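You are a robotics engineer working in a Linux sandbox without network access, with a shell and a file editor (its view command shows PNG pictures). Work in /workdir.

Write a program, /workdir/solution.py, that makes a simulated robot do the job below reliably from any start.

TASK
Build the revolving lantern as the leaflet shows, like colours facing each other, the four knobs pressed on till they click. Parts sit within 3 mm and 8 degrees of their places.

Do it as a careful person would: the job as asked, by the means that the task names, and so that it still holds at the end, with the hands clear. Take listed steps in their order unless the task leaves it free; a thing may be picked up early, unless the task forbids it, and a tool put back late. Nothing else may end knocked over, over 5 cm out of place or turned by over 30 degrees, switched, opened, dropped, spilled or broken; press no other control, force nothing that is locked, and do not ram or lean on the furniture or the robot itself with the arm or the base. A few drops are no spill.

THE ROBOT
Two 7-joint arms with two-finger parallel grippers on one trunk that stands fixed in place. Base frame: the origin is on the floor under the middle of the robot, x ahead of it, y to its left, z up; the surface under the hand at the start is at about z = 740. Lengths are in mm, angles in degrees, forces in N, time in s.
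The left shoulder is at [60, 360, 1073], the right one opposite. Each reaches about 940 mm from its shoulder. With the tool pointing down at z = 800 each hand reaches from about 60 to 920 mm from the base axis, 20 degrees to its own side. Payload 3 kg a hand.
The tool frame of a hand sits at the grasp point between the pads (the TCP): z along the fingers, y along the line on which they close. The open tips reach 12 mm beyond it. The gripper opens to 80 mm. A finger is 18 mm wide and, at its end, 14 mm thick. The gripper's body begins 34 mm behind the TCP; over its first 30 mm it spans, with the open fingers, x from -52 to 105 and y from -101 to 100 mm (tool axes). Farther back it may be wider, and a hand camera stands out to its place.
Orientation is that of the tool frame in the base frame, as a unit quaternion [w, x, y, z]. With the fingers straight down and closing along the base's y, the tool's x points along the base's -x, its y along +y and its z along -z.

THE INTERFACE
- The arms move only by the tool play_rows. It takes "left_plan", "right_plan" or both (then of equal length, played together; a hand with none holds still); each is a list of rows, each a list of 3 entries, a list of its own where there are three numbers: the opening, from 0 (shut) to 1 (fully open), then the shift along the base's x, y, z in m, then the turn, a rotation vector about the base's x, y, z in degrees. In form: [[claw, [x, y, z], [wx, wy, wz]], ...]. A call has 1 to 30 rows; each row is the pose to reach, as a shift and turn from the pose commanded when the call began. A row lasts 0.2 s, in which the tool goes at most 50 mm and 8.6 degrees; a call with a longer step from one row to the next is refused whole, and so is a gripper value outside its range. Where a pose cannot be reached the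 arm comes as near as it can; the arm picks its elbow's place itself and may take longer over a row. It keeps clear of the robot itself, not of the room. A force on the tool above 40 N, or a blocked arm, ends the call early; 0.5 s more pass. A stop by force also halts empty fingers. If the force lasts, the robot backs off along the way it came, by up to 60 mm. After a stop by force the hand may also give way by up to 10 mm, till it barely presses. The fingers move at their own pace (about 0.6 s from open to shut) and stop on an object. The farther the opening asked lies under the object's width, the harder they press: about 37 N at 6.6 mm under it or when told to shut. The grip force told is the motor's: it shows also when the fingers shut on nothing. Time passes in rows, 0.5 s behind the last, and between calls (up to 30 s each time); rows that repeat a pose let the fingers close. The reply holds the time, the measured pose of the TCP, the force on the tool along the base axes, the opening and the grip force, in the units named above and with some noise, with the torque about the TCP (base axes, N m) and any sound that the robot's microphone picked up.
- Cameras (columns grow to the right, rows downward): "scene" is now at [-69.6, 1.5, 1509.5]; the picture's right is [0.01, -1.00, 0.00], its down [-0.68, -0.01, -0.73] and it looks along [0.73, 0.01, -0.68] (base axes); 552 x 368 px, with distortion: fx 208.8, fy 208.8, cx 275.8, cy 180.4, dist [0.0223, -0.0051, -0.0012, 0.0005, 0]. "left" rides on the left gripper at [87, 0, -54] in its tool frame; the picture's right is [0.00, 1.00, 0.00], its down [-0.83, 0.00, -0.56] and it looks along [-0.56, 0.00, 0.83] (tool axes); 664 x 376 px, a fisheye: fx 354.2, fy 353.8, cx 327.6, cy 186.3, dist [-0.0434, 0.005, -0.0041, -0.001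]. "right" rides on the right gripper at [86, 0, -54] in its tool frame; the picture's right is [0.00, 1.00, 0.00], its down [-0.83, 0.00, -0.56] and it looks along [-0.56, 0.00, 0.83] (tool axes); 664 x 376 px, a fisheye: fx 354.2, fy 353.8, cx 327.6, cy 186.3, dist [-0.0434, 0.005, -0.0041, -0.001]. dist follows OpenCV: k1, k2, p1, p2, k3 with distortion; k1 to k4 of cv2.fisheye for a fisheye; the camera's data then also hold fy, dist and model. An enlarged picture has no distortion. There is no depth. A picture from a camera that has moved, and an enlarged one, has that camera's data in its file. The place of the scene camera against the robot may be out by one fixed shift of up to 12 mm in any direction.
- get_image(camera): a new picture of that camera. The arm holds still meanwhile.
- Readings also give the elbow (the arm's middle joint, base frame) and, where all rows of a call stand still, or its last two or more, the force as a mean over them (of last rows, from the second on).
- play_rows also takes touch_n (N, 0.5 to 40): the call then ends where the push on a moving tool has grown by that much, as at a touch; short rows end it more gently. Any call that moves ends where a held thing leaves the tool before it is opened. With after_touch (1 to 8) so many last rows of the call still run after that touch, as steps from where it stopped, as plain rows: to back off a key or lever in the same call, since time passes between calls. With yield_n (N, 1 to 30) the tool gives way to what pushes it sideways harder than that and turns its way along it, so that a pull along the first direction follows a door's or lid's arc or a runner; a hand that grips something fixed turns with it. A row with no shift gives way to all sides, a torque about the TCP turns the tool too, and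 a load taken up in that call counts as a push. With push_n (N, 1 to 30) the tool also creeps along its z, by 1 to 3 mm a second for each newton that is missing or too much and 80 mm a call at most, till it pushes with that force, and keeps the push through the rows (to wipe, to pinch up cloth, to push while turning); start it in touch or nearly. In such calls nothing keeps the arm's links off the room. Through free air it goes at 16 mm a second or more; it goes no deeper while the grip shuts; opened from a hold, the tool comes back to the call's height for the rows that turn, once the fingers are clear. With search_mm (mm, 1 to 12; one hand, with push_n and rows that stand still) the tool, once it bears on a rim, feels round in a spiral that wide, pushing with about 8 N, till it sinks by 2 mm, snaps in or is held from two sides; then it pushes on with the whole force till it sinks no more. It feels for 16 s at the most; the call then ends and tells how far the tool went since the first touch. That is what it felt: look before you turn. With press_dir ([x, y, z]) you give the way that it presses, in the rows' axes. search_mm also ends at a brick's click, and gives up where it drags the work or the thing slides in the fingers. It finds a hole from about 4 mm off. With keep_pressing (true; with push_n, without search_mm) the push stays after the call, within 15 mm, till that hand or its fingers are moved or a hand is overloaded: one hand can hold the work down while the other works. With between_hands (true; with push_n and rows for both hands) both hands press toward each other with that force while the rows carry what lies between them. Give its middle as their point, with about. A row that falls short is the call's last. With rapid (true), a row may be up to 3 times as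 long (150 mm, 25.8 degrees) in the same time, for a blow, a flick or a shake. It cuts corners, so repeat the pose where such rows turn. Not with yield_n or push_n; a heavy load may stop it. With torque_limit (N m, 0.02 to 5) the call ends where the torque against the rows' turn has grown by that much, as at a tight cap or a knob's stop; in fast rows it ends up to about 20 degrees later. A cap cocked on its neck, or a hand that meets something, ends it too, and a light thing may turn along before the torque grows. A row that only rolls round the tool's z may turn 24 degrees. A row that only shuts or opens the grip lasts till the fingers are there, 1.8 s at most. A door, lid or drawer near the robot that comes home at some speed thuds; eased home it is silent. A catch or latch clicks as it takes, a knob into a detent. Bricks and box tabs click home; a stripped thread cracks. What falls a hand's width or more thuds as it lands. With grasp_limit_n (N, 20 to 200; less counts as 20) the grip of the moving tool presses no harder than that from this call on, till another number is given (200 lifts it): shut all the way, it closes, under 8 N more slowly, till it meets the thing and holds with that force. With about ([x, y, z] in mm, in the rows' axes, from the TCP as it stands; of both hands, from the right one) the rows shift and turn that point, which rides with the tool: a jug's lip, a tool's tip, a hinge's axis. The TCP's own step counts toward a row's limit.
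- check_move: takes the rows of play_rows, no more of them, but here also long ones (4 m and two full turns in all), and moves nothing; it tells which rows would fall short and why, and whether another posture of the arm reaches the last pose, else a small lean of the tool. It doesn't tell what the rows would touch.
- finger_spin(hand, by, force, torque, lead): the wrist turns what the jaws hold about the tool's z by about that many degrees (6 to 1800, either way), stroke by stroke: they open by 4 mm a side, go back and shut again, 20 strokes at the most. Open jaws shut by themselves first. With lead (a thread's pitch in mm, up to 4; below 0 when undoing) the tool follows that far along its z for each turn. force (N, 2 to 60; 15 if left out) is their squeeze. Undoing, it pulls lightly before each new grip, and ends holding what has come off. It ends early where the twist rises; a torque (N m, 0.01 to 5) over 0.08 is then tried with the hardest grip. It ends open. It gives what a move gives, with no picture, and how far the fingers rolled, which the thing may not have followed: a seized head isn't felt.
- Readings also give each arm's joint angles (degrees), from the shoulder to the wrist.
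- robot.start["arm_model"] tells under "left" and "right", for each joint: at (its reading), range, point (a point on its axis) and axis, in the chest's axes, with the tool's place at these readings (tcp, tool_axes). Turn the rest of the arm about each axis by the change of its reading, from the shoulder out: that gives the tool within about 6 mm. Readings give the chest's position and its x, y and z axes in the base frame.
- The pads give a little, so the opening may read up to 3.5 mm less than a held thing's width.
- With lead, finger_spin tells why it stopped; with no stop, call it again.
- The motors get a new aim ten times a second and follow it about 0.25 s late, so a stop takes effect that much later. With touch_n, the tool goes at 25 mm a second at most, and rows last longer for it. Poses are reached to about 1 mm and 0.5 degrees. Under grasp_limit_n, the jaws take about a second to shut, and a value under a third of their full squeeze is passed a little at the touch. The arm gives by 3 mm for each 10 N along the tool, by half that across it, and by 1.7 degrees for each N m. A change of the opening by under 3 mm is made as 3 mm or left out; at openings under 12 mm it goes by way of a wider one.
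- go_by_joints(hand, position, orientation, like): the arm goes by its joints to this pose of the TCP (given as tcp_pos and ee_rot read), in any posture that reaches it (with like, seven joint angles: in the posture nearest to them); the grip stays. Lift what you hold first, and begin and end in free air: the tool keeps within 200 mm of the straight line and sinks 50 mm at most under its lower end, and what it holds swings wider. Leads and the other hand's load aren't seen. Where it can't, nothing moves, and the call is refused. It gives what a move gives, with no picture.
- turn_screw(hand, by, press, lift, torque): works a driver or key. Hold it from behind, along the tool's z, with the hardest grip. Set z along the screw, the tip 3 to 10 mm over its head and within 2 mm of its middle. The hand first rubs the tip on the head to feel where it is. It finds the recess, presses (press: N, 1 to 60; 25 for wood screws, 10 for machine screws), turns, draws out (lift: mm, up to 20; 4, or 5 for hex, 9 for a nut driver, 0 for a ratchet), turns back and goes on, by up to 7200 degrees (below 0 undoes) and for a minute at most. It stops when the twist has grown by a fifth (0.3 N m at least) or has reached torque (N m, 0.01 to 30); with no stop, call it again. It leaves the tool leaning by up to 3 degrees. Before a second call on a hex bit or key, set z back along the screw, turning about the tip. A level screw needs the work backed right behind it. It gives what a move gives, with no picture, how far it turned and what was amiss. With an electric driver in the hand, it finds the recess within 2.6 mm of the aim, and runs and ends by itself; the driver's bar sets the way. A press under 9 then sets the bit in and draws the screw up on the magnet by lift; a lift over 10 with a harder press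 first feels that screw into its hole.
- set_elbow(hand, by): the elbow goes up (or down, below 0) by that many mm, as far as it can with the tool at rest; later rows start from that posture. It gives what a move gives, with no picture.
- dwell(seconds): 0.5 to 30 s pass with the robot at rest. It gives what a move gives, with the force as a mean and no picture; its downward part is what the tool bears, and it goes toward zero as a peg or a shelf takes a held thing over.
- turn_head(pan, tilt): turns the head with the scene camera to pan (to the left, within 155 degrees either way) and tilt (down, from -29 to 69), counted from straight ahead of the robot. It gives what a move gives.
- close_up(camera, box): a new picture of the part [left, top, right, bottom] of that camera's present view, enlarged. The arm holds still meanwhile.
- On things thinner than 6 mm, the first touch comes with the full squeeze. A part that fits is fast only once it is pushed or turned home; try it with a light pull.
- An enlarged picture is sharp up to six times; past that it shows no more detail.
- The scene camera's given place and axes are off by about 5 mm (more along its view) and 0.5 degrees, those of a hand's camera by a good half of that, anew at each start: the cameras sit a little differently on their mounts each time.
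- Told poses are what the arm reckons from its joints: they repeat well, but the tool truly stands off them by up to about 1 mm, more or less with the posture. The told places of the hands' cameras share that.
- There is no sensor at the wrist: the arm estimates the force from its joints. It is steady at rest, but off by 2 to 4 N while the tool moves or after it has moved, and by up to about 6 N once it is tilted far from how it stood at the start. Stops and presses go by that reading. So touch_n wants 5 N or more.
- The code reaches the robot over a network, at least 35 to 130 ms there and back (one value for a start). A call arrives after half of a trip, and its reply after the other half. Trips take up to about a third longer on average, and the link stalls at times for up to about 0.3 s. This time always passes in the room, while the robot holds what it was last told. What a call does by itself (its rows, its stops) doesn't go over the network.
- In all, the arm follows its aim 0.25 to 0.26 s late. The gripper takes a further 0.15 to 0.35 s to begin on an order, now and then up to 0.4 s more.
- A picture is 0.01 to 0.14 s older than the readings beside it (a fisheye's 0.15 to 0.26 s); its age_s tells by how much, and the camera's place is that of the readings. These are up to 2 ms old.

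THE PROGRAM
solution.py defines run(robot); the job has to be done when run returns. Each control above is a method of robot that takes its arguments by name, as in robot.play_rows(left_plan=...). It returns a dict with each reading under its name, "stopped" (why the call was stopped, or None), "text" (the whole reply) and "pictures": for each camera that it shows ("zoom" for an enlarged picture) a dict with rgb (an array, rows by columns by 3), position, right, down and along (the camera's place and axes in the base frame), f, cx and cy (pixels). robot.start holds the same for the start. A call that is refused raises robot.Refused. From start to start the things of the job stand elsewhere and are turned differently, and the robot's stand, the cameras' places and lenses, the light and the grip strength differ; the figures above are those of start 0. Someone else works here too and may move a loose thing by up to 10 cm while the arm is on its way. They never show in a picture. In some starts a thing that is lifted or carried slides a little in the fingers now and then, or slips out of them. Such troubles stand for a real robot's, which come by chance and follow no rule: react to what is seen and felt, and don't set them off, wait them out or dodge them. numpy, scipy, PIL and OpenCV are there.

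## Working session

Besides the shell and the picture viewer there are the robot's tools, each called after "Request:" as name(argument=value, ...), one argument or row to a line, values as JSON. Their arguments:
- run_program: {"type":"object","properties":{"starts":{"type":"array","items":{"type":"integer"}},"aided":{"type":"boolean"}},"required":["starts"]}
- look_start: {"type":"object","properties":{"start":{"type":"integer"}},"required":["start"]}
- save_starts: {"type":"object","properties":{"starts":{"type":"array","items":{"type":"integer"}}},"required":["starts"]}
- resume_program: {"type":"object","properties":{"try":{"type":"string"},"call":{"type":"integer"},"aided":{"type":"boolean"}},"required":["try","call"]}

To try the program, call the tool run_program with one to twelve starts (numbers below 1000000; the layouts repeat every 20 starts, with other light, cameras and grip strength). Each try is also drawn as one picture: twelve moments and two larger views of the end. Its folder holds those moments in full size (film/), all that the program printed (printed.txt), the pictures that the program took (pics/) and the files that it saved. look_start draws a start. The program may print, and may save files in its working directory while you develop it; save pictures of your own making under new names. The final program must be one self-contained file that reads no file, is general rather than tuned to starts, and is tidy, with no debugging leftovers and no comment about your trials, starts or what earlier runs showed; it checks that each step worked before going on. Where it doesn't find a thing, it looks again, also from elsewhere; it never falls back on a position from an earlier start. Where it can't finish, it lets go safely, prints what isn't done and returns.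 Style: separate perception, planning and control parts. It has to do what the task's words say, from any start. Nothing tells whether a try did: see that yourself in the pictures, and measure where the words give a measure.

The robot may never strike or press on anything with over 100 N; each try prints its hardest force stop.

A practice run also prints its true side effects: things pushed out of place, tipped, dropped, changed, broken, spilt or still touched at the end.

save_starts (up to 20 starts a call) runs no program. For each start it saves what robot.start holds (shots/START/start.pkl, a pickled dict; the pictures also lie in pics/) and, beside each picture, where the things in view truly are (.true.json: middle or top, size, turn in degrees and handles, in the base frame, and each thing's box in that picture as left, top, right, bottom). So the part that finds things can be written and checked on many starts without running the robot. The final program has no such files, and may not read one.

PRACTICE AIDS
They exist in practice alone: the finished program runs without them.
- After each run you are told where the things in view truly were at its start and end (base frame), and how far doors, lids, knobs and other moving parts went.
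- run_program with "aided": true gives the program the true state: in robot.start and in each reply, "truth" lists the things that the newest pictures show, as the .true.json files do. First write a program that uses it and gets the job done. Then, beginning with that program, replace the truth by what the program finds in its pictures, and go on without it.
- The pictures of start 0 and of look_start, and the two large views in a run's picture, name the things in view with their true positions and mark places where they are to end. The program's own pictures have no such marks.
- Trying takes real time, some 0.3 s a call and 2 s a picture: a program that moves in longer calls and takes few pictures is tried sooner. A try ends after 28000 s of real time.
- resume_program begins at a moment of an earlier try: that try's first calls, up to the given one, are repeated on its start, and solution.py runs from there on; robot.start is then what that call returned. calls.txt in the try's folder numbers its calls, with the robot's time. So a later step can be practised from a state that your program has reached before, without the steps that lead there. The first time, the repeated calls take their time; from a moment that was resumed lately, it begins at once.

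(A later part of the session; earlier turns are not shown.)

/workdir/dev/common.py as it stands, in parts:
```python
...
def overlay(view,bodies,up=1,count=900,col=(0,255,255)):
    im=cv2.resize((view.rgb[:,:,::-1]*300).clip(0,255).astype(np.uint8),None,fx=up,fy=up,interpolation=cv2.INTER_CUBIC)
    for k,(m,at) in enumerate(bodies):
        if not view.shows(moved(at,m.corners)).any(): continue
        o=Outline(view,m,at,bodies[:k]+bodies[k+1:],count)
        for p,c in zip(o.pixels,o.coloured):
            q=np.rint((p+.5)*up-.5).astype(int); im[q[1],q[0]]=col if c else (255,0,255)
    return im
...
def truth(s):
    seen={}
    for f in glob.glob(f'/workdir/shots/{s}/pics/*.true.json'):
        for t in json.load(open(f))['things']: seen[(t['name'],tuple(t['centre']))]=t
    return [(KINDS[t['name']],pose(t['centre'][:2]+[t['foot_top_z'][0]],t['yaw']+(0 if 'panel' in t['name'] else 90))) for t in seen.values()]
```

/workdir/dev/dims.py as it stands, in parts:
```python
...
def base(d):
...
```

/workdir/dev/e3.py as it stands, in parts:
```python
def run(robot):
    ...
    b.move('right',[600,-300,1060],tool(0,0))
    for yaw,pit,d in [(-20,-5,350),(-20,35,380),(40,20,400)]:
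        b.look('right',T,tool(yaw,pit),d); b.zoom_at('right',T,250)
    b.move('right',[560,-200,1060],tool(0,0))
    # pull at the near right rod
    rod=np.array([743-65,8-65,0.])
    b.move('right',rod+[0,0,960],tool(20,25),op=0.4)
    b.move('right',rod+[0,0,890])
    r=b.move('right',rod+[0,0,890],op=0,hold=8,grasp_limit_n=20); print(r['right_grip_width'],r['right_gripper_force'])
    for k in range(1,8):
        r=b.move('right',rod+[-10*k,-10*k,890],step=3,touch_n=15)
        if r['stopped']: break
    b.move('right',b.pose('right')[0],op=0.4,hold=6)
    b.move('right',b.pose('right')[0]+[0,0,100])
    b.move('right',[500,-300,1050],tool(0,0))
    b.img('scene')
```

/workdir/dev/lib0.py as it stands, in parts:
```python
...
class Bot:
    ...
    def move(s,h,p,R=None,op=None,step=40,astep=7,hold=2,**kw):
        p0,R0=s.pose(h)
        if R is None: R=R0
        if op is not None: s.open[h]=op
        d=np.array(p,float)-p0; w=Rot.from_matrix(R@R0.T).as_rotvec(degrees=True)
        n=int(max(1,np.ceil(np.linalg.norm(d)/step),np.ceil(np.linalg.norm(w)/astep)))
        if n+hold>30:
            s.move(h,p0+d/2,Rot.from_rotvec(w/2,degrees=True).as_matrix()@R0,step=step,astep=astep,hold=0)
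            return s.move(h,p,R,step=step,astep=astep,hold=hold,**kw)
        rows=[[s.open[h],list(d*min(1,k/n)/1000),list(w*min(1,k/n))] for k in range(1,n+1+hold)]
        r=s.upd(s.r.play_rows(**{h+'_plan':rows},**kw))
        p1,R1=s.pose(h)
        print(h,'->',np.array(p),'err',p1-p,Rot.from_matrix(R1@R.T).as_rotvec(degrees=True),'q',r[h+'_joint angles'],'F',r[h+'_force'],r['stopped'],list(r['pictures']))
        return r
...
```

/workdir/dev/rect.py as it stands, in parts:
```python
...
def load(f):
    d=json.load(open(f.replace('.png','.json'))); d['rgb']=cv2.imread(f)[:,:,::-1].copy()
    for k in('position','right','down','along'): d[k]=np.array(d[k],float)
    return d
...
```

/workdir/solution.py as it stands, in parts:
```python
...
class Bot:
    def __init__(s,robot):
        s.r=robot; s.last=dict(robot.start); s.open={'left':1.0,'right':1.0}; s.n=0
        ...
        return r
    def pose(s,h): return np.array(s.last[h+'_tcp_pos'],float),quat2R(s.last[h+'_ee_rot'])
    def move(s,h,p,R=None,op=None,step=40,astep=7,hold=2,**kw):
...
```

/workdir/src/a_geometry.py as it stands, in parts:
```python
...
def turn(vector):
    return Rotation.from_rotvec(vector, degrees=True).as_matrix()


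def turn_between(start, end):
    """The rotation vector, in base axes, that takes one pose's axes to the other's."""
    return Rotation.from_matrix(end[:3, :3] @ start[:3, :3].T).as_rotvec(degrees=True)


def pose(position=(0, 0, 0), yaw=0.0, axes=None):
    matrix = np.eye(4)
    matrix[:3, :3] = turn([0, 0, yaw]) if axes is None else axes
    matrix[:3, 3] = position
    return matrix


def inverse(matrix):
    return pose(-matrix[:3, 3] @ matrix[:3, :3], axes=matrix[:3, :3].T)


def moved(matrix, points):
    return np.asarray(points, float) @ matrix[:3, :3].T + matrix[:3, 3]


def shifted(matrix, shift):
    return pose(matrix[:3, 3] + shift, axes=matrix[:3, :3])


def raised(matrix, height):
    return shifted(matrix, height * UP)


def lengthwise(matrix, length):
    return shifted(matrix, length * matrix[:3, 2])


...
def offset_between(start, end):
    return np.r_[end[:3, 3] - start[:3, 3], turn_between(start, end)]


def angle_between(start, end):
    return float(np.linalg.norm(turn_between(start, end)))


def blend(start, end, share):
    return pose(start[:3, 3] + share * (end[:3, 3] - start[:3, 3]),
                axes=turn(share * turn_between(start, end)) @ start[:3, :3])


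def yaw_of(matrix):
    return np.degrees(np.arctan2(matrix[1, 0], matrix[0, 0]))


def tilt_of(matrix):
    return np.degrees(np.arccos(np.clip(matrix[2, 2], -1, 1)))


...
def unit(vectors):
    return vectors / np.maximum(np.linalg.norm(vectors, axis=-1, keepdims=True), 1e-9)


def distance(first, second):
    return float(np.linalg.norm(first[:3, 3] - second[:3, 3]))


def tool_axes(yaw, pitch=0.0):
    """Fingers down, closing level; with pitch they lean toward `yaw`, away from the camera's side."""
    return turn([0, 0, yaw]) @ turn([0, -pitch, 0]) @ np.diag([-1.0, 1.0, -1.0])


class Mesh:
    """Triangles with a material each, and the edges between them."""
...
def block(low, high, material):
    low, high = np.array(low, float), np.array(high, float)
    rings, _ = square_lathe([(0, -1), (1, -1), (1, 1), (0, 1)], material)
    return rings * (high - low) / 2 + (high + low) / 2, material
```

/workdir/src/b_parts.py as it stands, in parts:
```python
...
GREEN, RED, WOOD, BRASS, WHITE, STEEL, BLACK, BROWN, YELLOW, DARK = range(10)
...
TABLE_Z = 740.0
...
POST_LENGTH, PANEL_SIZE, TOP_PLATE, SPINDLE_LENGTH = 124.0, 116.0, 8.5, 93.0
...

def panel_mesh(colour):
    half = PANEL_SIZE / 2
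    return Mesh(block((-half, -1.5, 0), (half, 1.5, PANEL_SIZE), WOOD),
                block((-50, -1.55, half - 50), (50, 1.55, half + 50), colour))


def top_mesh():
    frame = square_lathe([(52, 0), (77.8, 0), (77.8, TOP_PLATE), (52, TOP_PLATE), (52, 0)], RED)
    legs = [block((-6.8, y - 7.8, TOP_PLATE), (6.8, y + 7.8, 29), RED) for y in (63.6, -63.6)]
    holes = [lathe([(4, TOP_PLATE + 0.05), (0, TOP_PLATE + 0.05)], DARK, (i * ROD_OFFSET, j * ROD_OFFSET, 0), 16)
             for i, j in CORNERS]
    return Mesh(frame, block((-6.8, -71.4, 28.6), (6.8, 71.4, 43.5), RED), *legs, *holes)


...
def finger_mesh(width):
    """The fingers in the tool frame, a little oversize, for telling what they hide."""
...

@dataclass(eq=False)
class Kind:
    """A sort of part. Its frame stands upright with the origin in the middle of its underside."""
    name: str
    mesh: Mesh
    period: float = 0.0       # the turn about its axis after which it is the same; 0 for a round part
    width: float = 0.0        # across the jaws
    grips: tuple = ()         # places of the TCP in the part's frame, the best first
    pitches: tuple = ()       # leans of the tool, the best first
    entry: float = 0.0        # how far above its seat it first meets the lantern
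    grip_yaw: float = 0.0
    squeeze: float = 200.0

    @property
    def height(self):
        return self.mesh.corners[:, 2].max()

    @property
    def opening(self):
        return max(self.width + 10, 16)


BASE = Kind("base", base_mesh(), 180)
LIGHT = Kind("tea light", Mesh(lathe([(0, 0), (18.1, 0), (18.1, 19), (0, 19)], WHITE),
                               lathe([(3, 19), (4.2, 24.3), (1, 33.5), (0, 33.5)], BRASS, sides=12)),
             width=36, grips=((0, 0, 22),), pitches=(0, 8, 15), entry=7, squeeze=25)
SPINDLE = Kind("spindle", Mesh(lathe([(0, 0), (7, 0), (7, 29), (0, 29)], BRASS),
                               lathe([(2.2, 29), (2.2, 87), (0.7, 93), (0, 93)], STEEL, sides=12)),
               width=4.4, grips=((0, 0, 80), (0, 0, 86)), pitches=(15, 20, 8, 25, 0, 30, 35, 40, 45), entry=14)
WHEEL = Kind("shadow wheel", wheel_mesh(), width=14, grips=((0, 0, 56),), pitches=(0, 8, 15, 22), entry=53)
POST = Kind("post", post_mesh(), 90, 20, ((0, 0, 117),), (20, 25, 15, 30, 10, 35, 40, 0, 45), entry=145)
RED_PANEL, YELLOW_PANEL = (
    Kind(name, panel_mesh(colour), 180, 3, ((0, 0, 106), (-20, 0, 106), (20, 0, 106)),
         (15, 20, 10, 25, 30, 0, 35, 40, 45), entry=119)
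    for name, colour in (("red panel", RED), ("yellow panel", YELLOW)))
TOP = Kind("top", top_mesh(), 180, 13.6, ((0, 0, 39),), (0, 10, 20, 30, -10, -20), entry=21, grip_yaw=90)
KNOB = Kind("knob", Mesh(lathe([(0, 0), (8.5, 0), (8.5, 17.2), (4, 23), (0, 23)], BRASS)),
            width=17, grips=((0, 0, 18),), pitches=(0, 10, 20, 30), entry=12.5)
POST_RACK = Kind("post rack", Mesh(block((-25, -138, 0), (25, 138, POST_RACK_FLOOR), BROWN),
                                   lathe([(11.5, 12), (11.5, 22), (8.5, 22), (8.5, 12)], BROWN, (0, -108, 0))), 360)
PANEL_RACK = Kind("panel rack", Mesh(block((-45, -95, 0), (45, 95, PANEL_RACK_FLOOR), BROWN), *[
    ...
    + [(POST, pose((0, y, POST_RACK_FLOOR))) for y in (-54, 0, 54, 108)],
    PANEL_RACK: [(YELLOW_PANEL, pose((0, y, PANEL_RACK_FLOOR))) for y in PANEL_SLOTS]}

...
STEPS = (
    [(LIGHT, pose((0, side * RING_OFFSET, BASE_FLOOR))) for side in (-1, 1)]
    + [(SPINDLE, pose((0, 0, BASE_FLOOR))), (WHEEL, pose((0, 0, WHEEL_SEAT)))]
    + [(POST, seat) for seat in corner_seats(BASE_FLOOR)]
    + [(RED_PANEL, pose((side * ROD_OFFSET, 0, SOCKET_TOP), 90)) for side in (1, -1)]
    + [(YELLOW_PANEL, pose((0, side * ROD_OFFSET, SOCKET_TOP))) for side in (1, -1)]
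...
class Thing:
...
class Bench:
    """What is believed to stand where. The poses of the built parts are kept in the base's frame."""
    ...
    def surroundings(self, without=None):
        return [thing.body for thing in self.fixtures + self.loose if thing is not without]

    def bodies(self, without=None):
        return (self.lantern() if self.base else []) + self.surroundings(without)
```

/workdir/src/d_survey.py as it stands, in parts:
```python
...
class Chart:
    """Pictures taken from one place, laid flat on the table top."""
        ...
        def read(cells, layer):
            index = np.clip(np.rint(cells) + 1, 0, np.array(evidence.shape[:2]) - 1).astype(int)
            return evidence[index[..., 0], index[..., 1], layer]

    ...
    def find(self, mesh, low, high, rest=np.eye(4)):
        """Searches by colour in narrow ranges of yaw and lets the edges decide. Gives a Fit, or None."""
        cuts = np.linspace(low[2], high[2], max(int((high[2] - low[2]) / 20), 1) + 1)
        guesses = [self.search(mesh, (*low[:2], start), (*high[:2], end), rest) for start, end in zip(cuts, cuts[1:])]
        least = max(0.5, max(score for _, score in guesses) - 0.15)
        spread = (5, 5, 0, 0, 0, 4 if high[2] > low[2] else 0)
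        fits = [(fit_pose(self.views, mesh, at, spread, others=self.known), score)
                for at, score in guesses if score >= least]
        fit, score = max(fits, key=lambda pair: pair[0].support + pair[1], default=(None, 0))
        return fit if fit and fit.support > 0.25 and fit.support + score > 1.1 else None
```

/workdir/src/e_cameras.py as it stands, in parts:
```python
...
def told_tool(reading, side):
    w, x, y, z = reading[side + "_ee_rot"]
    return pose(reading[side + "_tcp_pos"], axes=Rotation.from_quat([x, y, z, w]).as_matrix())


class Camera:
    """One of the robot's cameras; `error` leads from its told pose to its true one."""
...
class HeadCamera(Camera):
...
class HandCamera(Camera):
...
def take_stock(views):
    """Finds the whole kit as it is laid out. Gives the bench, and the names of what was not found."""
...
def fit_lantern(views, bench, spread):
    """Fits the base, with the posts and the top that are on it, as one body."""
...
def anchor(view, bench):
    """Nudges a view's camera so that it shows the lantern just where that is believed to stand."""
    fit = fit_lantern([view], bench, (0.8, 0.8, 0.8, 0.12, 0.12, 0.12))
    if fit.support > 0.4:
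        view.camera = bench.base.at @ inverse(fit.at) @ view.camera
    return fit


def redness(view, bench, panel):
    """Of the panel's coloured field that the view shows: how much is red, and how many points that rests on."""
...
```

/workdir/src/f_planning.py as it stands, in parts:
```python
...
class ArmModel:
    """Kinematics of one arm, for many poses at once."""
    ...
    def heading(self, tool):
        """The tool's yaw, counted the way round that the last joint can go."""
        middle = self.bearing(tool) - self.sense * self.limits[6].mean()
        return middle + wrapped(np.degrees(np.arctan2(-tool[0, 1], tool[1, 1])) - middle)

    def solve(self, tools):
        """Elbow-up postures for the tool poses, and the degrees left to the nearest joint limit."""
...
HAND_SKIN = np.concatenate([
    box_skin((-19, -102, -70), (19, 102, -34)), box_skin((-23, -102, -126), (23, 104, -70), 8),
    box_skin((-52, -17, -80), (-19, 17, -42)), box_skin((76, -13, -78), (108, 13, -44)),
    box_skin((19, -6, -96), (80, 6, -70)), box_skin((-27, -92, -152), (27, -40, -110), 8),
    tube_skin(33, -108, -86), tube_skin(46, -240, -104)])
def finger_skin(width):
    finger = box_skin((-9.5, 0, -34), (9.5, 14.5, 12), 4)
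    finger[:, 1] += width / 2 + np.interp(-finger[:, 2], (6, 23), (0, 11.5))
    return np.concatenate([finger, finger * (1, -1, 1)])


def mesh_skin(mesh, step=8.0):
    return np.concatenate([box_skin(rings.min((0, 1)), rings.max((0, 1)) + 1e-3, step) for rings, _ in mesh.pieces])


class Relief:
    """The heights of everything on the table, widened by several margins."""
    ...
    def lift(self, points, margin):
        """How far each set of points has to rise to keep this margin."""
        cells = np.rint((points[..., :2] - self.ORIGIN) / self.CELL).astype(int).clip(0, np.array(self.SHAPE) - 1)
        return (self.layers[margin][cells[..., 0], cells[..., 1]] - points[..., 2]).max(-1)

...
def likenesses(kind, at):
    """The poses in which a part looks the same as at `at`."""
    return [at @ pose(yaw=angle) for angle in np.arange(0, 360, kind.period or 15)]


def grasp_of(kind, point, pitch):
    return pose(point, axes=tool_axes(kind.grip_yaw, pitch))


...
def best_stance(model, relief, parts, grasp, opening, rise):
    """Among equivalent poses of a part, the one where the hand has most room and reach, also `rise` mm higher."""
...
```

```bash
cd /workdir && python3 - <<'E'
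p='src/d_survey.py'; s=open(p).read()
s=s.replace("return fit if fit and fit.support > 0.25 and fit.support + score > 1.1 else None","return fit if fit and fit.support > 0.28 and fit.support + score > 1.0 else None")
s=s.replace("spread = (5, 5, 0, 0, 0, 4 if high[2] > low[2] else 0)","spread = (6, 6, 0, 0, 0, 6 if high[2] > low[2] else 0)")
open(p,'w').write(s)
p='src/b_parts.py'; s=open(p).read()
a=s.index('def panel_mesh'); b=s.index('def top_mesh')
s=s[:a]+'''def panel_mesh(*colour):
    """A panel, with its coloured field where the colour is given."""
    half = PANEL_SIZE / 2
    return Mesh(block((-half, -1.5, 0), (half, 1.5, PANEL_SIZE), WOOD),
                *[block((-50, -1.55, half - 50), (50, 1.55, half + 50), material) for material in colour])


'''+s[b:]
s=s.replace('''RED_PANEL, YELLOW_PANEL = (
    Kind(name, panel_mesh(colour),''','''PANEL, RED_PANEL, YELLOW_PANEL = (
    Kind(name, panel_mesh(*colour),''').replace('''for name, colour in (("red panel", RED), ("yellow panel", YELLOW)))''','''for name, *colour in (("panel",), ("red panel", RED), ("yellow panel", YELLOW)))''')
s=s.replace("PANEL_RACK: [(YELLOW_PANEL,","PANEL_RACK: [(PANEL,")
open(p,'w').write(s)

p='src/f_planning.py'; s=open(p).read()
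s+='''

@dataclass
class Transfer:
    """How one hand takes a part and sets it down: the tool in the part's frame, and the two stances."""
    grasp: np.ndarray
    pick: Stance
    place: Stance
    ease: float


LIFTS = {SPINDLE: 25, POST: 70, RED_PANEL: 40, YELLOW_PANEL: 40}


def plan_transfer(model, relief, part, goal, rise):
    """Tries the grasps in their order of preference until one is comfortable at both ends."""
    kind, best = part.kind, None
    for point, pitch in itertools.product(kind.grips, kind.pitches):
        grasp = grasp_of(kind, point, pitch)
        pick = best_stance(model, relief, likenesses(kind, part.at), grasp, kind.opening, LIFTS.get(kind, 30))
        if pick.ease <= (best.ease if best else 0):
            continue
        place = best_stance(model, relief, likenesses(kind, goal), grasp, kind.opening, rise)
        if min(pick.ease, place.ease) > (best.ease if best else 0):
            best = Transfer(grasp, pick, place, min(pick.ease, place.ease))
            if best.ease > 0.5:
                break
    return best


def plan_route(model, relief, start, end, skin, steps=24):
    """Tool poses from start to end that pass over everything; `skin` is what the hand carries, in its frame."""
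    share = np.linspace(0, 1, steps + 1)
    headings = model.heading(start), model.heading(end)
    leans = [pose(axes=turn([0, 0, -heading]) @ at[:3, :3]) for heading, at in zip(headings, (start, end))]
    line = [pose(blend(start, end, s)[:3, 3], np.interp(s, (0, 1), headings)) @ blend(*leans, s) for s in share]
    length = distance(start, end) + 2 * abs(headings[1] - headings[0])
    margins = np.where(np.minimum(share, 1 - share) * length > 45, 18.0, 4.5)
    inward = unit((model.shoulder - line[steps // 2][:3, 3]) * (1, 1, 0))
    best = None
    for bow in (0, 40, 80, 130, 190):
        path = [shifted(at, bow * np.sin(np.pi * s) * inward) for at, s in zip(line, share)]
        forearms = model.forearm(model.solve(path)[0])
        needs = [max(relief.lift(np.concatenate([moved(at, skin), forearm]), margin), 0)
                 for at, forearm, margin in zip(path, forearms, margins)]
        path = [raised(at, lift) for at, lift in zip(path, arch_over(ndimage.maximum_filter1d(needs, 3)))]
        spare = model.solve(path)[1].min()
        if best is None or spare > best[0]:
            best = spare, [start, *path, end]
        if spare > -4:
            break
    return best[1]


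def arch_over(heights):
    """The lowest concave line that lies on or above the heights."""
    index, arch = np.arange(len(heights)), np.array(heights, float)
    for first, last in itertools.combinations(index, 2):
        chord = np.interp(index, (first, last), (heights[first], heights[last]), left=0, right=0)
        arch = np.maximum(arch, chord)
    return arch


def viewpoint(camera_mount, target, reach, heading, pitch, off_axis=34.0):
    """The tool pose from which the hand's camera sees the target `reach` mm away, `off_axis` from the tool's z."""
    axes = tool_axes(heading, pitch)
    sight = reach * np.array([-np.sin(np.radians(off_axis)), 0, np.cos(np.radians(off_axis))])
    return pose(target - axes @ (camera_mount[:3, 3] + sight), axes=axes)


def first_free(model, relief, tools, opening=80.0):
    """The first of these tool poses that the arm reaches with room to spare, or None."""
    joints, spare = model.solve(tools)
    skin = np.concatenate([HAND_SKIN, finger_skin(opening)])
    for tool, joint_spare, forearm in zip(tools, spare, model.forearm(joints)):
        if joint_spare > 3 and relief.lift(np.concatenate([moved(tool, skin), forearm]), 18.0) <= 0:
            return tool
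    return None


def footprint(mesh, at):
    """The outline, seen from above, of a thing."""
    return cv2.convexHull(moved(at, mesh.corners)[:, :2].astype(np.float32))[:, 0]


def gap_between(first, second):
    """How far apart two convex outlines are, at least; below 0 where they overlap."""
    sides = np.concatenate([outline - np.roll(outline, 1, axis=0) for outline in (first, second)])
    directions = unit(np.c_[sides[:, 1], -sides[:, 0]]).T
    a, b = first @ directions, second @ directions
    return float(np.maximum(a.min(0) - b.max(0), b.min(0) - a.max(0)).max())


def swept_by_base(start, end):
    corners = np.concatenate([footprint(BASE.mesh, blend(start, end, share)) for share in (0, 0.5, 1)])
    return cv2.convexHull(corners)[:, 0]


FARTHEST_STEPS = (("right", RED_PANEL, STEPS[8][1]), ("left", POST, STEPS[5][1]), ("left", POST, STEPS[4][1]))


def reach_at_sites(models, sites):
    """For each site of the base, the joint degrees to spare in the steps that lie farthest from their arm."""
    worst = np.full(len(sites), np.inf)
    for side, kind, seat in FARTHEST_STEPS:
        grasp = grasp_of(kind, kind.grips[0], 25)
        tools = [at @ grasp for site in sites for at in likenesses(kind, raised(site @ seat, kind.entry + 10))]
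        worst = np.minimum(worst, models[side].solve(tools)[1].reshape(len(sites), -1).max(1))
    return worst


def plan_site(models, bench):
    """Where to build: a pose of the base within easy reach, near where it stands, and the things in its way."""
    now = bench.base.at
    outlines = {thing: footprint(*thing.body) for thing in bench.fixtures + bench.loose}
    gaps_now = {thing: gap_between(footprint(*bench.base.body), outline) for thing, outline in outlines.items()}
    options = []
    for dx, dy, twist in itertools.product(range(0, -190, -15), range(-100, 61, 20), range(-48, 25, 8)):
        site = pose(now[:3, 3] + (dx, dy, 0), yaw_of(now) + twist)
        if site[0, 3] < 630:
            continue
        swept, final = swept_by_base(now, site), footprint(BASE.mesh, site)
        in_way = [thing for thing, outline in outlines.items()
                  if gap_between(swept, outline) < min(10, gaps_now[thing] - 1)
                  or gap_between(final, outline) < (28 if thing.kind in (KNOB, LIGHT) else 18)]
        if all(thing.kind in (KNOB, LIGHT, WHEEL, TOP) for thing in in_way):
            effort = np.hypot(dx, dy) / 80 + (twist / 25) ** 2 + sum(0.5 + 2 * (t.kind is not KNOB) for t in in_way)
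            options.append((effort, site, in_way))
    options.sort(key=lambda option: option[0])
    best = None
    for first in range(0, len(options), 40):
        batch = options[first:first + 40]
        if best and batch[0][0] > best[0]:
            break
        for (effort, site, in_way), spare in zip(batch, reach_at_sites(models, [option[1] for option in batch])):
            cost = effort + max(12 - spare, 0) / 4
            if best is None or cost < best[0]:
                best = cost, site, in_way
    return best[1:] if best else (now, [])


def free_spots(bench, part, keep_out, near):
    """Poses on the table, the nearest first, where a part can stand well clear of everything else."""
    outlines = [footprint(*body) for body in bench.bodies(part)] + list(keep_out)
    spots = [pose((x, y, TABLE_Z), yaw_of(part.at)) for x in range(540, 760, 20) for y in range(-420, 480, 20)]
    spots.sort(key=lambda spot: np.linalg.norm(spot[:2, 3] - near))
    for spot in spots:
        outline = footprint(part.kind.mesh, spot)
        if outline[:, 0].min() > 525 and all(gap_between(outline, other) > 38 for other in outlines):
            yield spot
'''
open(p,'w').write(s)
E
cat > /tmp/t.py <<'E'
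exec(open('dev/common.py').read())
st=pickle.load(open('shots/0/start.pkl','rb')); M={s:ArmModel(st,s) for s in('left','right')}
for s in range(20):
    b=Bench()
    for k,a in truth(s):
        if k is BASE: b.base=Thing(k,a)
        else: b.loose.append(Thing(k,a))
    t=time.time(); site,w=plan_site(M,b)
    print(s,b.base.at[:2,3],round(yaw_of(b.base.at)),'->',site[:2,3],round(yaw_of(site)),[x.kind.name for x in w],reach_at_sites(M,[site]),'%.1f'%(time.time()-t))
E
python3 /tmp/t.py
```

```text
0 [743.   8.] 0 -> [728.   8.] -8 ['knob'] [16.39] 1.0
1 [721.  43.] 5 -> [706.  43.] -3 [] [15.09] 0.9
2 [741.  18.] -22 -> [741.  18.] -22 [] [21.76] 1.0
3 [765.  55.] 9 -> [705.  -5.] 9 [] [13.51] 1.3
4 [787.  81.] -3 -> [727.  41.] -11 ['knob'] [12.9] 1.5
5 [793.  68.] 14 -> [703.   8.] 6 [] [15.] 1.7
6 [721.  20.] -9 -> [721.  20.] -9 [] [18.58] 0.9
7 [741.  77.] 9 -> [696.  37.] 1 [] [17.45] 1.1
8 [754.  81.] 6 -> [709.  41.] -2 ['knob'] [12.78] 1.2
9 [781.  27.] 18 -> [691.  27.] 10 ['knob'] [12.93] 1.7
10 [745.  20.] -6 -> [745.   0.] -14 [] [12.07] 1.0
11 [740.  22.] -36 -> [740.  22.] -36 [] [22.88] 1.0
12 [795.  65.] -13 -> [735.  65.] -21 ['knob', 'knob'] [13.76] 1.4
13 [795.  65.] -16 -> [750.  45.] -24 ['knob'] [13.64] 1.6
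14 [767.  14.] 15 -> [707.  -6.] 7 [] [14.74] 1.3
15 [715.  47.] 3 -> [715.  47.] -5 [] [11.24] 0.8
16 [798.  51.] -27 -> [768.  51.] -35 [] [13.93] 1.5
17 [753.  12.] -6 -> [753.  12.] -22 [] [17.04] 1.1
18 [789.  60.] 19 -> [684.  40.] 11 ['knob'] [12.48] 1.9
19 [751.  20.] 32 -> [691.   0.] 16 [] [12.92] 1.2
```

```bash
cd /workdir && cat > src/g_control.py <<'E'


# =============================================================================
# Control: one arm's moves
# =============================================================================

class Setback(Exception):
    """A step did not work; it may be tried again."""


def paced(path, step=36.0, swing=7.0):
    """Row poses along a path, starting and ending gently."""
    costs = [max(distance(a, b) / step, angle_between(a, b) / swing, 1e-6) for a, b in zip(path, path[1:])]
    marks = np.r_[0, np.cumsum(costs)]
    count = int(np.ceil(marks[-1] + 1))
    speeds = np.ones(count)
    speeds[[0, -1]] = 0.5
    places = np.interp(np.cumsum(speeds) / speeds.sum() * marks[-1], marks, np.arange(len(path)))
    pairs = [(min(int(place), len(path) - 2), place) for place in places]
    return [blend(path[k], path[k + 1], place - k) for k, place in pairs]


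class Arm:
    def __init__(self, robot, side):
        self.robot, self.side = robot, side
        self.model = ArmModel(robot.start, side)
        self.camera = HandCamera(robot, side)
        self.claw = 1.0
        self.part, self.hold = None, None     # what it carries, and that part's pose in the tool frame
        self._note(robot.start)

    def _note(self, reply):
        self.tool = told_tool(reply, self.side)
        self.width = reply[self.side + "_grip_width"]
        self.force = np.array(reply[self.side + "_force"], float)
        self.joints = np.array(reply[self.side + "_joint angles"], float)
        return reply["stopped"]

    def play(self, poses, **options):
        """Runs one row for each pose; gives the reason why it stopped early, or None."""
        origin = self.tool
        while poses:
            batch = list(itertools.takewhile(lambda at: angle_between(origin, at) < 100, poses[:30]))
            rows = [[self.claw, ((at[:3, 3] - origin[:3, 3]) / 1000).tolist(), turn_between(origin, at).tolist()]
                    for at in batch]
            stopped = self._note(self.robot.play_rows(**{self.side + "_plan": rows}, **options))
            if stopped:
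                return stopped
            origin, poses = batch[-1], poses[len(batch):]
        return None

    def skin(self):
        carried = [moved(self.hold, mesh_skin(self.part.kind.mesh))] if self.part else []
        return np.concatenate([HAND_SKIN, finger_skin(max(self.width, 80 * self.claw)), *carried])

    def travel(self, relief, target, rest=2):
        """Goes over everything on the table to a pose in free air."""
        rows = paced(plan_route(self.model, relief, self.tool, target, self.skin()))
        stopped = self.play(rows + [target] * rest)
        if stopped or distance(self.tool, target) > 8:
            raise Setback(f"the {self.side} hand did not get through: {stopped or 'out of reach'}")

    def glide(self, target, step=20.0, rest=1, **options):
        return self.play(paced([self.tool, target], step) + [target] * rest, **options)

    def settle(self, target, tolerance=0.25):
        """Brings the tool onto a nearby pose as exactly as its readings allow."""
        stopped = self.glide(target, step=12)
        for _ in range(3):
            if stopped or np.linalg.norm((target - self.tool)[:2, 3]) < tolerance:
                break
            stopped = self.play([shifted(self.tool, (target - self.tool)[:3, 3] * (1, 1, 0))] * 2)
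        return stopped

    def lower(self, depth, careful=(), touch=7.0):
        """Goes straight down, slowly within the `careful` ranges of depth, and stops at a touch."""
        depths = [0.0]
        while depths[-1] < depth:
            ahead = min([start for start, end in careful if end > depths[-1]], default=depth) - depths[-1]
            depths.append(min(depths[-1] + np.clip(ahead, 1.5, 20), depth))
        return self.play([raised(self.tool, -down) for down in depths[1:]], touch_n=touch)

    def open(self, width):
        self.claw = min(width / 80, 1.0)
        self.play([self.tool])

    def shut(self, squeeze=200.0):
        self.claw = 0.0
        self.play([self.tool] * 2, grasp_limit_n=squeeze)

    def feels(self, width):
        return width - 3.8 < self.width < width + 2.5 and self.width > 1.0

    def blinds(self, own):
        """The hand as it hides things from its own camera, or from another."""
        return [(finger_mesh(self.width), self.tool)] + ([] if own else [(HAND, self.tool)])
E
cat > src/h_job.py <<'E'


# =============================================================================
# The job
# =============================================================================

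PARKS = {"left": pose((430, 540, 1080), axes=tool_axes(0)), "right": pose((430, -520, 1080), axes=tool_axes(0))}
WATCH_HEADINGS = {"left": -55.0, "right": 58.0}
ON_TABLE = (3.0, 3.0, 0.4, 0.05, 0.05, 2.0)


class Job:
    def __init__(self, robot):
        self.robot = robot
        self.arms = {side: Arm(robot, side) for side in ("left", "right")}
        self.bench = Bench()
        self.head = None

    def other(self, arm):
        return self.arms["right" if arm.side == "left" else "left"]

    def relief(self, without=None):
        return Relief(self.bench.bodies(without))

    # ---- looking ------------------------------------------------------------

    def look(self, arm, *bodies):
        view = arm.camera.view(arm.tool, np.concatenate([moved(at, mesh.corners) for mesh, at in bodies]))
        view.blinds = arm.blinds(own=True) + self.other(arm).blinds(own=False)
        return view

    def go_to_view(self, arm, target, options):
        """Takes the camera to the first of these (reach, heading, pitch) around the target that is free."""
        relief = self.relief()
        tool = first_free(arm.model, relief, [viewpoint(arm.camera.mount, target, *option) for option in options])
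        if tool is None:
            raise Setback(f"the {arm.side} camera has no free place to look from")
        if distance(tool, arm.tool) > 25 or angle_between(tool, arm.tool) > 5:
            arm.travel(relief, tool)

    def park(self, *arms):
        for arm in arms or self.arms.values():
            if distance(arm.tool, PARKS[arm.side]) > 10:
                arm.travel(self.relief(), PARKS[arm.side], rest=0)

    def keep_watch(self, arm):
        """Posts the idle hand where its camera overlooks the lantern from the side."""
        arm.claw = 1.0
        self.go_to_view(arm, self.bench.base.at[:3, 3] + 110 * UP,
                        [(reach, WATCH_HEADINGS[arm.side], pitch, 58 - pitch)
                         for reach in (440, 400, 480) for pitch in (32, 24, 40)])

    def track_lantern(self, views, leeway=2.0):
        for spread in (leeway, 4 * leeway):
            fit = fit_lantern(views, self.bench, (spread, spread, 0.3, 0.02, 0.02, spread / 2))
            if fit.support > 0.5:
                self.bench.base.at = pose(fit.at[:3, 3], yaw_of(fit.at))
                return
        raise Setback("the lantern is not where it stood")

    # ---- getting ready --------------------------------------------------------

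    def survey(self):
        self.park()
        self.head = HeadCamera(self.robot)
        views = self.head.views()
        self.bench, missing = take_stock(views)
        if missing:
            raise Setback("not found: " + ", ".join(missing))
        seen_at = self.bench.base.at
        for arm in self.arms.values():
            self.calibrate(arm)
            self.keep_watch(arm)
        self.head.calibrate(views, seen_at, self.bench.base.at)
        base = self.bench.base
        self.bench, missing = take_stock(views)
        self.bench.base = base

    def calibrate(self, arm):
        """Measures the camera's place on the hand by looking at the bare base from several sides."""
        base, views, fits = self.bench.base, [], []
        inward = 1 if arm.side == "right" else -1
        for reach, swing, pitch in ((400, 75, 0), (330, 20, 0), (400, -35, 0), (430, 20, 28)):
            target = base.at[:3, 3] + 45 * UP
            bearing = arm.model.bearing(base.at)
            self.go_to_view(arm, target, [(reach + more, bearing + inward * swing * share, pitch + lean)
                                          for share in (1, 0.8, 0.5) for lean in (0, 12) for more in (0, 50)])
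            view = self.look(arm, base.body, (BASE.mesh, pose(base.at[:3, 3], yaw_of(base.at) + 45)))
            if not views:
                found = Chart([view]).find(BASE.mesh, (*base.at[:2, 3] - 60, -90), (*base.at[:2, 3] + 60, 90))
                if not found:
                    raise Setback("the base is not where it stood")
                base.at = found.at
            fit = fit_pose([view], BASE.mesh, base.at, (5, 5, 4, 0.5, 0.5, 0.8), others=self.bench.surroundings())
            if fit.support < 0.5:
                raise Setback("the base is not where it stood")
            views.append(view)
            fits.append(fit)
        base.at = arm.camera.calibrate(views, fits)

    def sort_panels(self):
        """Looks at the panels' faces at a slant and tells the two red ones from the two yellow ones."""
        arm, panels = self.arms["right"], [part for part in self.bench.loose if part.kind is PANEL]
        rack = next(thing for thing in self.bench.fixtures if thing.kind is PANEL_RACK)
        for swings in ((50, 40, -40), (-35, 25), (70, 30)):
            self.go_to_view(arm, rack.at[:3, 3] + 80 * UP, [(reach, yaw_of(rack.at) + swing, pitch) for swing in swings
                                                            for pitch in (5, 18) for reach in (330, 400)])
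            view = self.look(arm, *[panel.body for panel in panels])
            for panel in panels:
                panel.at = fit_pose([view], PANEL.mesh, panel.at, (3, 3, 0.7, 2, 0.3, 1.5), frame=panel.at,
                                    others=self.bench.bodies(panel)).at
            shares, counts = np.array([redness(view, self.bench, panel) for panel in panels]).T
            order = np.argsort(shares)
            if counts.min() >= 15 and shares[order[2]] - shares[order[1]] > 0.25:
                for rank, index in enumerate(order):
                    panels[index].kind = RED_PANEL if rank >= 2 else YELLOW_PANEL
                return
        raise Setback("the panels' colours could not be told")

    def draw_base_near(self):
        """Slides the base by one of its rods to where both arms reach all round it."""
        site, in_way = plan_site({side: arm.model for side, arm in self.arms.items()}, self.bench)
        for part in in_way:
            self.set_aside(part, [swept_by_base(self.bench.base.at, site)])
        for _ in range(3):
            if distance(self.bench.base.at, site) < 6 and angle_between(self.bench.base.at, site) < 3:
                return
            self.slide_base(site)

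    def slide_base(self, site):
        base, arm = self.bench.base, self.arms["left"]
        self.keep_watch(self.other(arm))
        self.track_lantern([self.look(self.other(arm), base.body)])
        rod = pose((-ROD_OFFSET, ROD_OFFSET, ROD_TOP - 16))
        grasp = rod @ pose(axes=tool_axes(arm.model.bearing(base.at) - yaw_of(base.at), 10))
        arm.claw = 20 / 80
        arm.travel(self.relief(), raised(base.at @ grasp, 40))
        if arm.lower(40):
            arm.glide(raised(arm.tool, 45))
            raise Setback("the fingers met the rod")
        arm.shut()
        if arm.feels(6):
            motion = site @ inverse(base.at)
            arm.play(paced([blend(base.at, site, share) @ inverse(base.at) @ arm.tool
                            for share in np.linspace(0, 1, 6)], 6, 1.5) + [motion @ arm.tool])
            base.at = site
        arm.open(20)
        arm.glide(raised(arm.tool, 45))
        self.track_lantern([self.look(self.other(arm), base.body)], leeway=5)

    def set_aside(self, part, keep_out):
        for spot in itertools.islice(free_spots(self.bench, part, keep_out, part.at[:2, 3]), 10):
            choice = self.choose([part], spot, 30)
            if choice:
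                arm, _, transfer = choice
                self.pick(arm, part, transfer)
                self.put_down(arm, transfer.place.part)
                return
        raise Setback(f"there is no free place for the {part.kind.name}")

    # ---- taking a part --------------------------------------------------------

    def choose(self, parts, goal, rise):
        """The arm, the part and the transfer that suit this goal, or None."""
        best = None
        for part in parts:
            relief = self.relief(without=part)
            sides = ("left", "right") if part.at[1, 3] + 0.3 * goal[1, 3] > 20 else ("right", "left")
            for side in sides:
                transfer = plan_transfer(self.arms[side].model, relief, part, goal, rise)
                if transfer and (best is None or transfer.ease > best[2].ease):
                    best = self.arms[side], part, transfer
                if best and best[2].ease > 0.2:
                    return best
        return best

    def pick(self, arm, part, transfer):
        kind = part.kind
        self.keep_watch(self.other(arm))
        part.at = transfer.pick.part
        clear = kind.height - transfer.grasp[2, 3] + 24
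        span = np.linalg.norm(kind.mesh.corners[:, :2], axis=1).max()
        relief = self.relief()
        arm.claw = kind.opening / 80
        lookout = lengthwise(raised(part.at @ transfer.grasp, clear), -25 - 0.8 * span)
        arm.travel(relief, raised(lookout, max(relief.lift(moved(lookout, arm.skin()), 9.0), 0)))
        view = self.look(arm, part.body)
        lean = 1.0 if part.at[2, 3] > TABLE_Z + 5 else 0.05
        fit = fit_pose([view], kind.mesh, part.at, (5, 5, 0.7, lean, lean / 2, 3 if kind.period else 0), frame=part.at,
                       others=self.bench.bodies(part))
        if fit.support < 0.5:
            raise Setback(f"the {kind.name} is not where it stood")
        part.at = fit.at
        arm.travel(self.relief(), raised(part.at @ transfer.grasp, clear), rest=1)
        if arm.lower(clear):
            arm.glide(raised(arm.tool, clear))
            raise Setback(f"the fingers met something beside the {kind.name}")
        arm.shut(kind.squeeze)
        if not arm.feels(kind.width):
            arm.open(kind.opening)
            arm.glide(raised(arm.tool, clear))
            raise Setback(f"the fingers missed the {kind.name}")
        self.bench.loose.remove(part)
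        arm.part, arm.hold = part, inverse(transfer.grasp)
        if arm.glide(shifted(arm.tool, part.at[:3, 2] * LIFTS.get(kind, 30)), step=10, rest=0):
            raise Setback(f"the {kind.name} did not come up")

    def put_down(self, arm, spot):
        part = arm.part
        arm.travel(self.relief(), raised(spot @ inverse(arm.hold), 12))
        arm.lower(15, careful=[(6, 15)], touch=5)
        part.at = pose((*(arm.tool @ arm.hold)[:2, 3], TABLE_Z), yaw_of(arm.tool @ arm.hold))
        self.let_go(arm)
        self.bench.loose.append(part)

    def let_go(self, arm):
        kind = arm.part.kind
        clear = kind.height + (arm.tool @ arm.hold)[2, 3] - arm.tool[2, 3] + 24
        arm.open(kind.opening)
        arm.part = None
        arm.glide(raised(arm.tool, clear + (21 if kind is POST else 0)))

    # ---- building -------------------------------------------------------------

    def measure_hold(self, arm):
        """Looks with both cameras at the lantern and at the part in the fingers above it."""
        kind, held = arm.part.kind, (arm.part.kind.mesh, arm.tool @ arm.hold)
        views = [self.look(self.other(arm), held, self.bench.base.body), self.look(arm, held, self.bench.base.body)]
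        for view in views:
            view.blinds.append(held)
        self.track_lantern(views)
        for view in views:
            anchor(view, self.bench)
            view.blinds.pop()
        tool = views[1].tool
        frame = pose(tool[:3, 3], axes=(tool @ arm.hold)[:3, :3])
        for scale in (1, 4):
            spread = scale * np.array([1.5, 1.5, 1.5, 1.2, 1.2, 1.0 if kind.period else 0])
            fit = fit_pose(views, kind.mesh, tool @ arm.hold, spread, frame=frame, others=self.bench.bodies())
            if fit.support > 0.55:
                arm.hold = inverse(arm.tool) @ fit.at
                return
        raise Setback(f"the {kind.name} does not sit in the fingers as it should")

    def insert(self, arm, seat):
        """Lines the part up over its seat and lowers it; after a miss it looks again and tries anew."""
        kind = arm.part.kind

        def seated():
            return self.bench.base.at @ seat @ inverse(arm.hold)

        relief = self.relief()
        hover = kind.entry + 9
        hover += max(relief.lift(moved(raised(self.bench.base.at @ seat, hover), mesh_skin(kind.mesh)), 4.5), 0)
        arm.travel(relief, raised(seated(), hover))
        for attempt in range(4):
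            for _ in range(3):
                self.measure_hold(arm)
                target = raised(seated(), hover)
                if distance(target, arm.tool) < 3 and angle_between(target, arm.tool) < 2:
                    break
                arm.glide(target, rest=2)
            arm.settle(raised(seated(), kind.entry + 4))
            gap = arm.tool[2, 3] - seated()[2, 3]
            arm.lower(gap + 4, careful=[(0, 9), (gap - 8, gap + 4)])
            if arm.tool[2, 3] - seated()[2, 3] < 2.0:
                return
            arm.glide(raised(arm.tool, seated()[2, 3] + hover - arm.tool[2, 3]), step=10, rest=2)
        raise Setback(f"the {kind.name} would not go in")

    def inspect(self, arm, part):
        """Checks with the watching camera that a part sits where it was put, and notes just where."""
        base = self.bench.base
        view = self.look(self.other(arm), base.body, (part.kind.mesh, base.at @ part.at))
        self.bench.built.append(part)
        self.track_lantern([view])
        others = self.bench.bodies()
        del others[len(self.bench.built)]
        fit = fit_pose([view], part.kind.mesh, base.at @ part.at, (1, 1, 2, 0.7, 0.7, 2 if part.kind.period else 0),
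                       frame=base.at @ part.at, others=others)
        return fit

    def add(self, kind, seat):
        goal = self.bench.base.at @ seat
        parts = sorted((part for part in self.bench.loose if part.kind is kind), key=lambda p: distance(p.at, goal))
        choice = self.choose(parts, goal, kind.entry + 12)
        if not choice:
            raise Setback(f"no grasp serves for the {kind.name}")
        arm, part, transfer = choice
        seat = inverse(self.bench.base.at) @ transfer.place.part
        self.pick(arm, part, transfer)
        self.insert(arm, seat)
        self.let_go(arm)
        self.inspect(arm, Thing(kind, seat))

    def carry_out(self):
        self.survey()
        self.sort_panels()
        self.draw_base_near()
        for kind, seat in STEPS:
            self.add(kind, seat)
        self.park()


def run(robot):
    Job(robot).carry_out()
E
cat > dev/trace.py <<'E'


# ---- development trace (never part of the final program) ----
import time as _time, pickle as _pickle, traceback as _tb, os as _os
np.set_printoptions(precision=2, suppress=True, linewidth=220)
_S = {'depth': 0, 'n': 0, 'calls': 0, 'job': None, 'fit': 0}
_LOG = open('log.txt', 'w')
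def log(*a): print('  ' * _S['depth'] + ' '.join(str(x) for x in a), file=_LOG, flush=True)
def _p(at): return '[%.1f %.1f %.1f|%.1f t%.1f]' % (*at[:3, 3], yaw_of(at), min(tilt_of(at), 180 - tilt_of(at)))
def _short(x):
    if isinstance(x, Arm): return x.side
    if isinstance(x, Kind): return x.name
    if isinstance(x, Thing): return x.kind.name + _p(x.at)
    if isinstance(x, Transfer): return 'T(pitch %.0f g%s ease %.2f/%.2f)' % (180 - tilt_of(x.grasp), x.grasp[:3, 3], x.pick.ease, x.place.ease)
    if isinstance(x, np.ndarray) and x.shape == (4, 4): return _p(x)
    if isinstance(x, (int, float, str)): return str(x)
    return ''
def _wrap(cls, name):
    f = getattr(cls, name)
    def g(self, *a, **k):
        log(name, *[_short(x) for x in a]); _S['depth'] += 1
        if cls is Job: _S['job'] = self
        try: return f(self, *a, **k)
        except Setback as e:
            if not getattr(e, 'told', 0): log('SETBACK', e); e.told = 1; print('setback@%d: %s' % (_S['calls'], e))
            raise
        finally: _S['depth'] -= 1
    setattr(cls, name, g)
for _n, _f in list(vars(Job).items()):
    if callable(_f) and _n not in ('__init__', 'other', 'relief', 'look', 'go_to_view', 'choose', 'keep_watch', 'track_lantern', 'carry_out') and not _n.startswith('_') and not _f.__code__.co_flags & 0x20: _wrap(Job, _n)
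_fit_pose = fit_pose
def fit_pose(views, mesh, guess, spread, frame=None, others=()):
    f = _fit_pose(views, mesh, guess, spread, frame, others)
    import sys
    who = sys._getframe(1).f_code.co_name
    if who in ('<listcomp>', 'find'): return f
    name = next((k.name for k in globals().values() if isinstance(k, Kind) and k.mesh is mesh), 'lantern')
    _S['fit'] += 1
    log('F%d' % _S['fit'], name, [getattr(v, 'n', 0) for v in views], 'sup %.2f' % f.support, 'd', offset_between(guess, f.at), 'sd', np.sqrt(np.diag(f.covariance)), _p(f.at))
    def enc(m): return next((k for k, v in globals().items() if isinstance(v, Kind) and v.mesh is m), None) or ('HAND' if m is HAND else list(m.pieces))
    _pickle.dump(dict(views=[dict(n=v.n, camera=v.camera, gains=v.gains, blinds=[(enc(m), a) for m, a in v.blinds]) for v in views], mesh=enc(mesh), guess=guess, spread=spread, frame=frame, others=[(enc(m), a) for m, a in others], at=f.at), _S['fits'])
    _S['fits'].flush()
    return f
_S['fits'] = open('fits.pkl', 'wb')
_cu = Camera._close_ups
def _close_ups(self, boxes):
    V = _cu(self, boxes)
    for k, v in enumerate(V): v.n, v.gains = _S['calls'] - len(V) + 1 + k, self.gains
    return V
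Camera._close_ups = _close_ups
class _Robot:
    def __init__(s, r): s._r = r; s.start = r.start; s.Refused = r.Refused
    def __getattr__(s, name):
        f = getattr(s._r, name)
        def g(**k):
            _S['calls'] += 1
            r = f(**k)
            if 'truth' in r: _S['truth'] = r['truth']
            for side in ('left', 'right'):
                if side + '_plan' in k or k.get('hand') == side:
                    rows = k.get(side + '_plan')
                    o = {a: b for a, b in k.items() if not a.endswith('_plan')}
                    log('#%d' % _S['calls'], side[0].upper(), *(('n%d' % len(rows), 'c%.2f' % rows[-1][0], np.array(rows[-1][1]) * 1000) if rows else (name,)), o or '', '->', np.array(r[side + '_tcp_pos']), 'w', r[side + '_grip_width'], 'F', r[side + '_force'], 'q', np.rint(r[side + '_joint angles']).astype(int), 't%.0f' % r['time_s'], r['stopped'] or '', *[l for l in r['text'].split('\n') if 'sound' in l or 'hear' in l])
                    if r['stopped'] and _S['n'] < 4: _S['n'] += 1; _LOG.write('TEXT ' + repr(r['text'][:400]) + '\n')
            return r
        return g
_run = run
def run(robot):
    t = _time.process_time(); w = _time.time()
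    try: _run(_Robot(robot))
    except Exception: print(_tb.format_exc()[-700:])
    log('cpu %.0f wall %.0f' % (_time.process_time() - t, _time.time() - w)); print('calls', _S['calls'], 'cpu %.0f wall %.0f' % (_time.process_time() - t, _time.time() - w))
E
cat > build.sh <<'E'
#!/bin/bash
# ./build.sh [final | extra dev files...]
cd /workdir
if [ "$1" = final ]; then cat src/[a-z]_*.py > solution.py; else cat src/[a-z]_*.py "$@" dev/trace.py > solution.py; fi
python3 -m py_compile solution.py && wc -l solution.py
E
chmod +x build.sh && ./build.sh
```

```text
1665 solution.py
```

Request:
run_program(
  starts=[0],
)

```text
start 0: the program ran to its end; ended at 66 s after 33 calls; force stops 0; side effects: none; picture: runs/008_start0/film.png
truly, at the start (base frame, mm): lantern base middle [743.0, 8.0, 824.0], turned -90.0 degrees; lantern post middle [916.0, 427.0, 814.0], turned -112.0 degrees; lantern panel middle [869.0, -161.0, 808.0], turned -20.0 degrees; lantern post middle [896.0, 377.0, 814.0], turned -112.0 degrees; lantern panel middle [852.0, -209.0, 808.0], turned -20.0 degrees; lantern post middle [876.0, 327.0, 814.0], turned -112.0 degrees; lantern panel middle [837.0, -251.0, 808.0], turned -20.0 degrees; lantern post middle [856.0, 277.0, 814.0], turned -112.0 degrees; lantern panel middle [819.0, -300.0, 808.0], turned -20.0 degrees; tea light middle [636.0, 271.0, 757.0], turned -93.0 degrees; tea light middle [686.0, 369.0, 757.0], turned -106.0 degrees; lantern spindle middle [836.0, 227.0, 798.0], turned -112.0 degrees; shadow wheel middle [721.0, 254.0, 771.0], turned -94.0 degrees; lantern top middle [649.0, -246.0, 762.0], turned -106.0 degrees; lantern knob middle [554.0, 84.0, 751.0], turned -127.0 degrees; lantern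 knob middle [624.0, 14.0, 751.0], turned -101.0 degrees
truly, at the end (base frame, mm): lantern base middle [743.0, 8.0, 824.0], turned -90.0 degrees; lantern post middle [916.0, 427.0, 814.0], turned -112.0 degrees; lantern panel middle [869.0, -161.0, 808.0], turned -20.0 degrees; lantern post middle [896.0, 377.0, 814.0], turned -112.0 degrees; lantern panel middle [852.0, -209.0, 808.0], turned -20.0 degrees; lantern post middle [876.0, 327.0, 814.0], turned -112.0 degrees; lantern panel middle [837.0, -251.0, 808.0], turned -20.0 degrees; lantern post middle [856.0, 277.0, 814.0], turned -112.0 degrees; lantern panel middle [819.0, -300.0, 808.0], turned -20.0 degrees; tea light middle [636.0, 271.0, 757.0], turned -93.0 degrees; tea light middle [686.0, 369.0, 757.0], turned -106.0 degrees; shadow wheel middle [721.0, 254.0, 771.0], turned -94.0 degrees; lantern top middle [649.0, -246.0, 762.0], turned -106.0 degrees; lantern knob middle [554.0, 84.0, 751.0], turned -127.0 degrees; lantern knob middle [624.0, 14.0, 751.0], turned -101.0 degrees; lantern knob middle [607.0, -88.0, 751.0], turned -65.0 degrees
setback@33: the panels' colours could not be told
Traceback (most recent call last):
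  File "solution.py", line 1663, in run
    try: _run(_Robot(robot))
         ~~~~^^^^^^^^^^^^^^^
  File "solution.py", line 1593, in run
    Job(robot).carry_out()
    ~~~~~~~~~~~~~~~~~~~~^^
  File "solution.py", line 1585, in carry_out
    self.sort_panels()
    ~~~~~~~~~~~~~~~~^^
  File "solution.py", line 1616, in g
    try: return f(self, *a, **k)
                ~^^^^^^^^^^^^^^^
  File "solution.py", line 1405, in sort_panels
    raise Setback("the panels' colours could not be told")
<run_path>.Setback: the panels' colours could not be told

calls 33 cpu 19 wall 61
```

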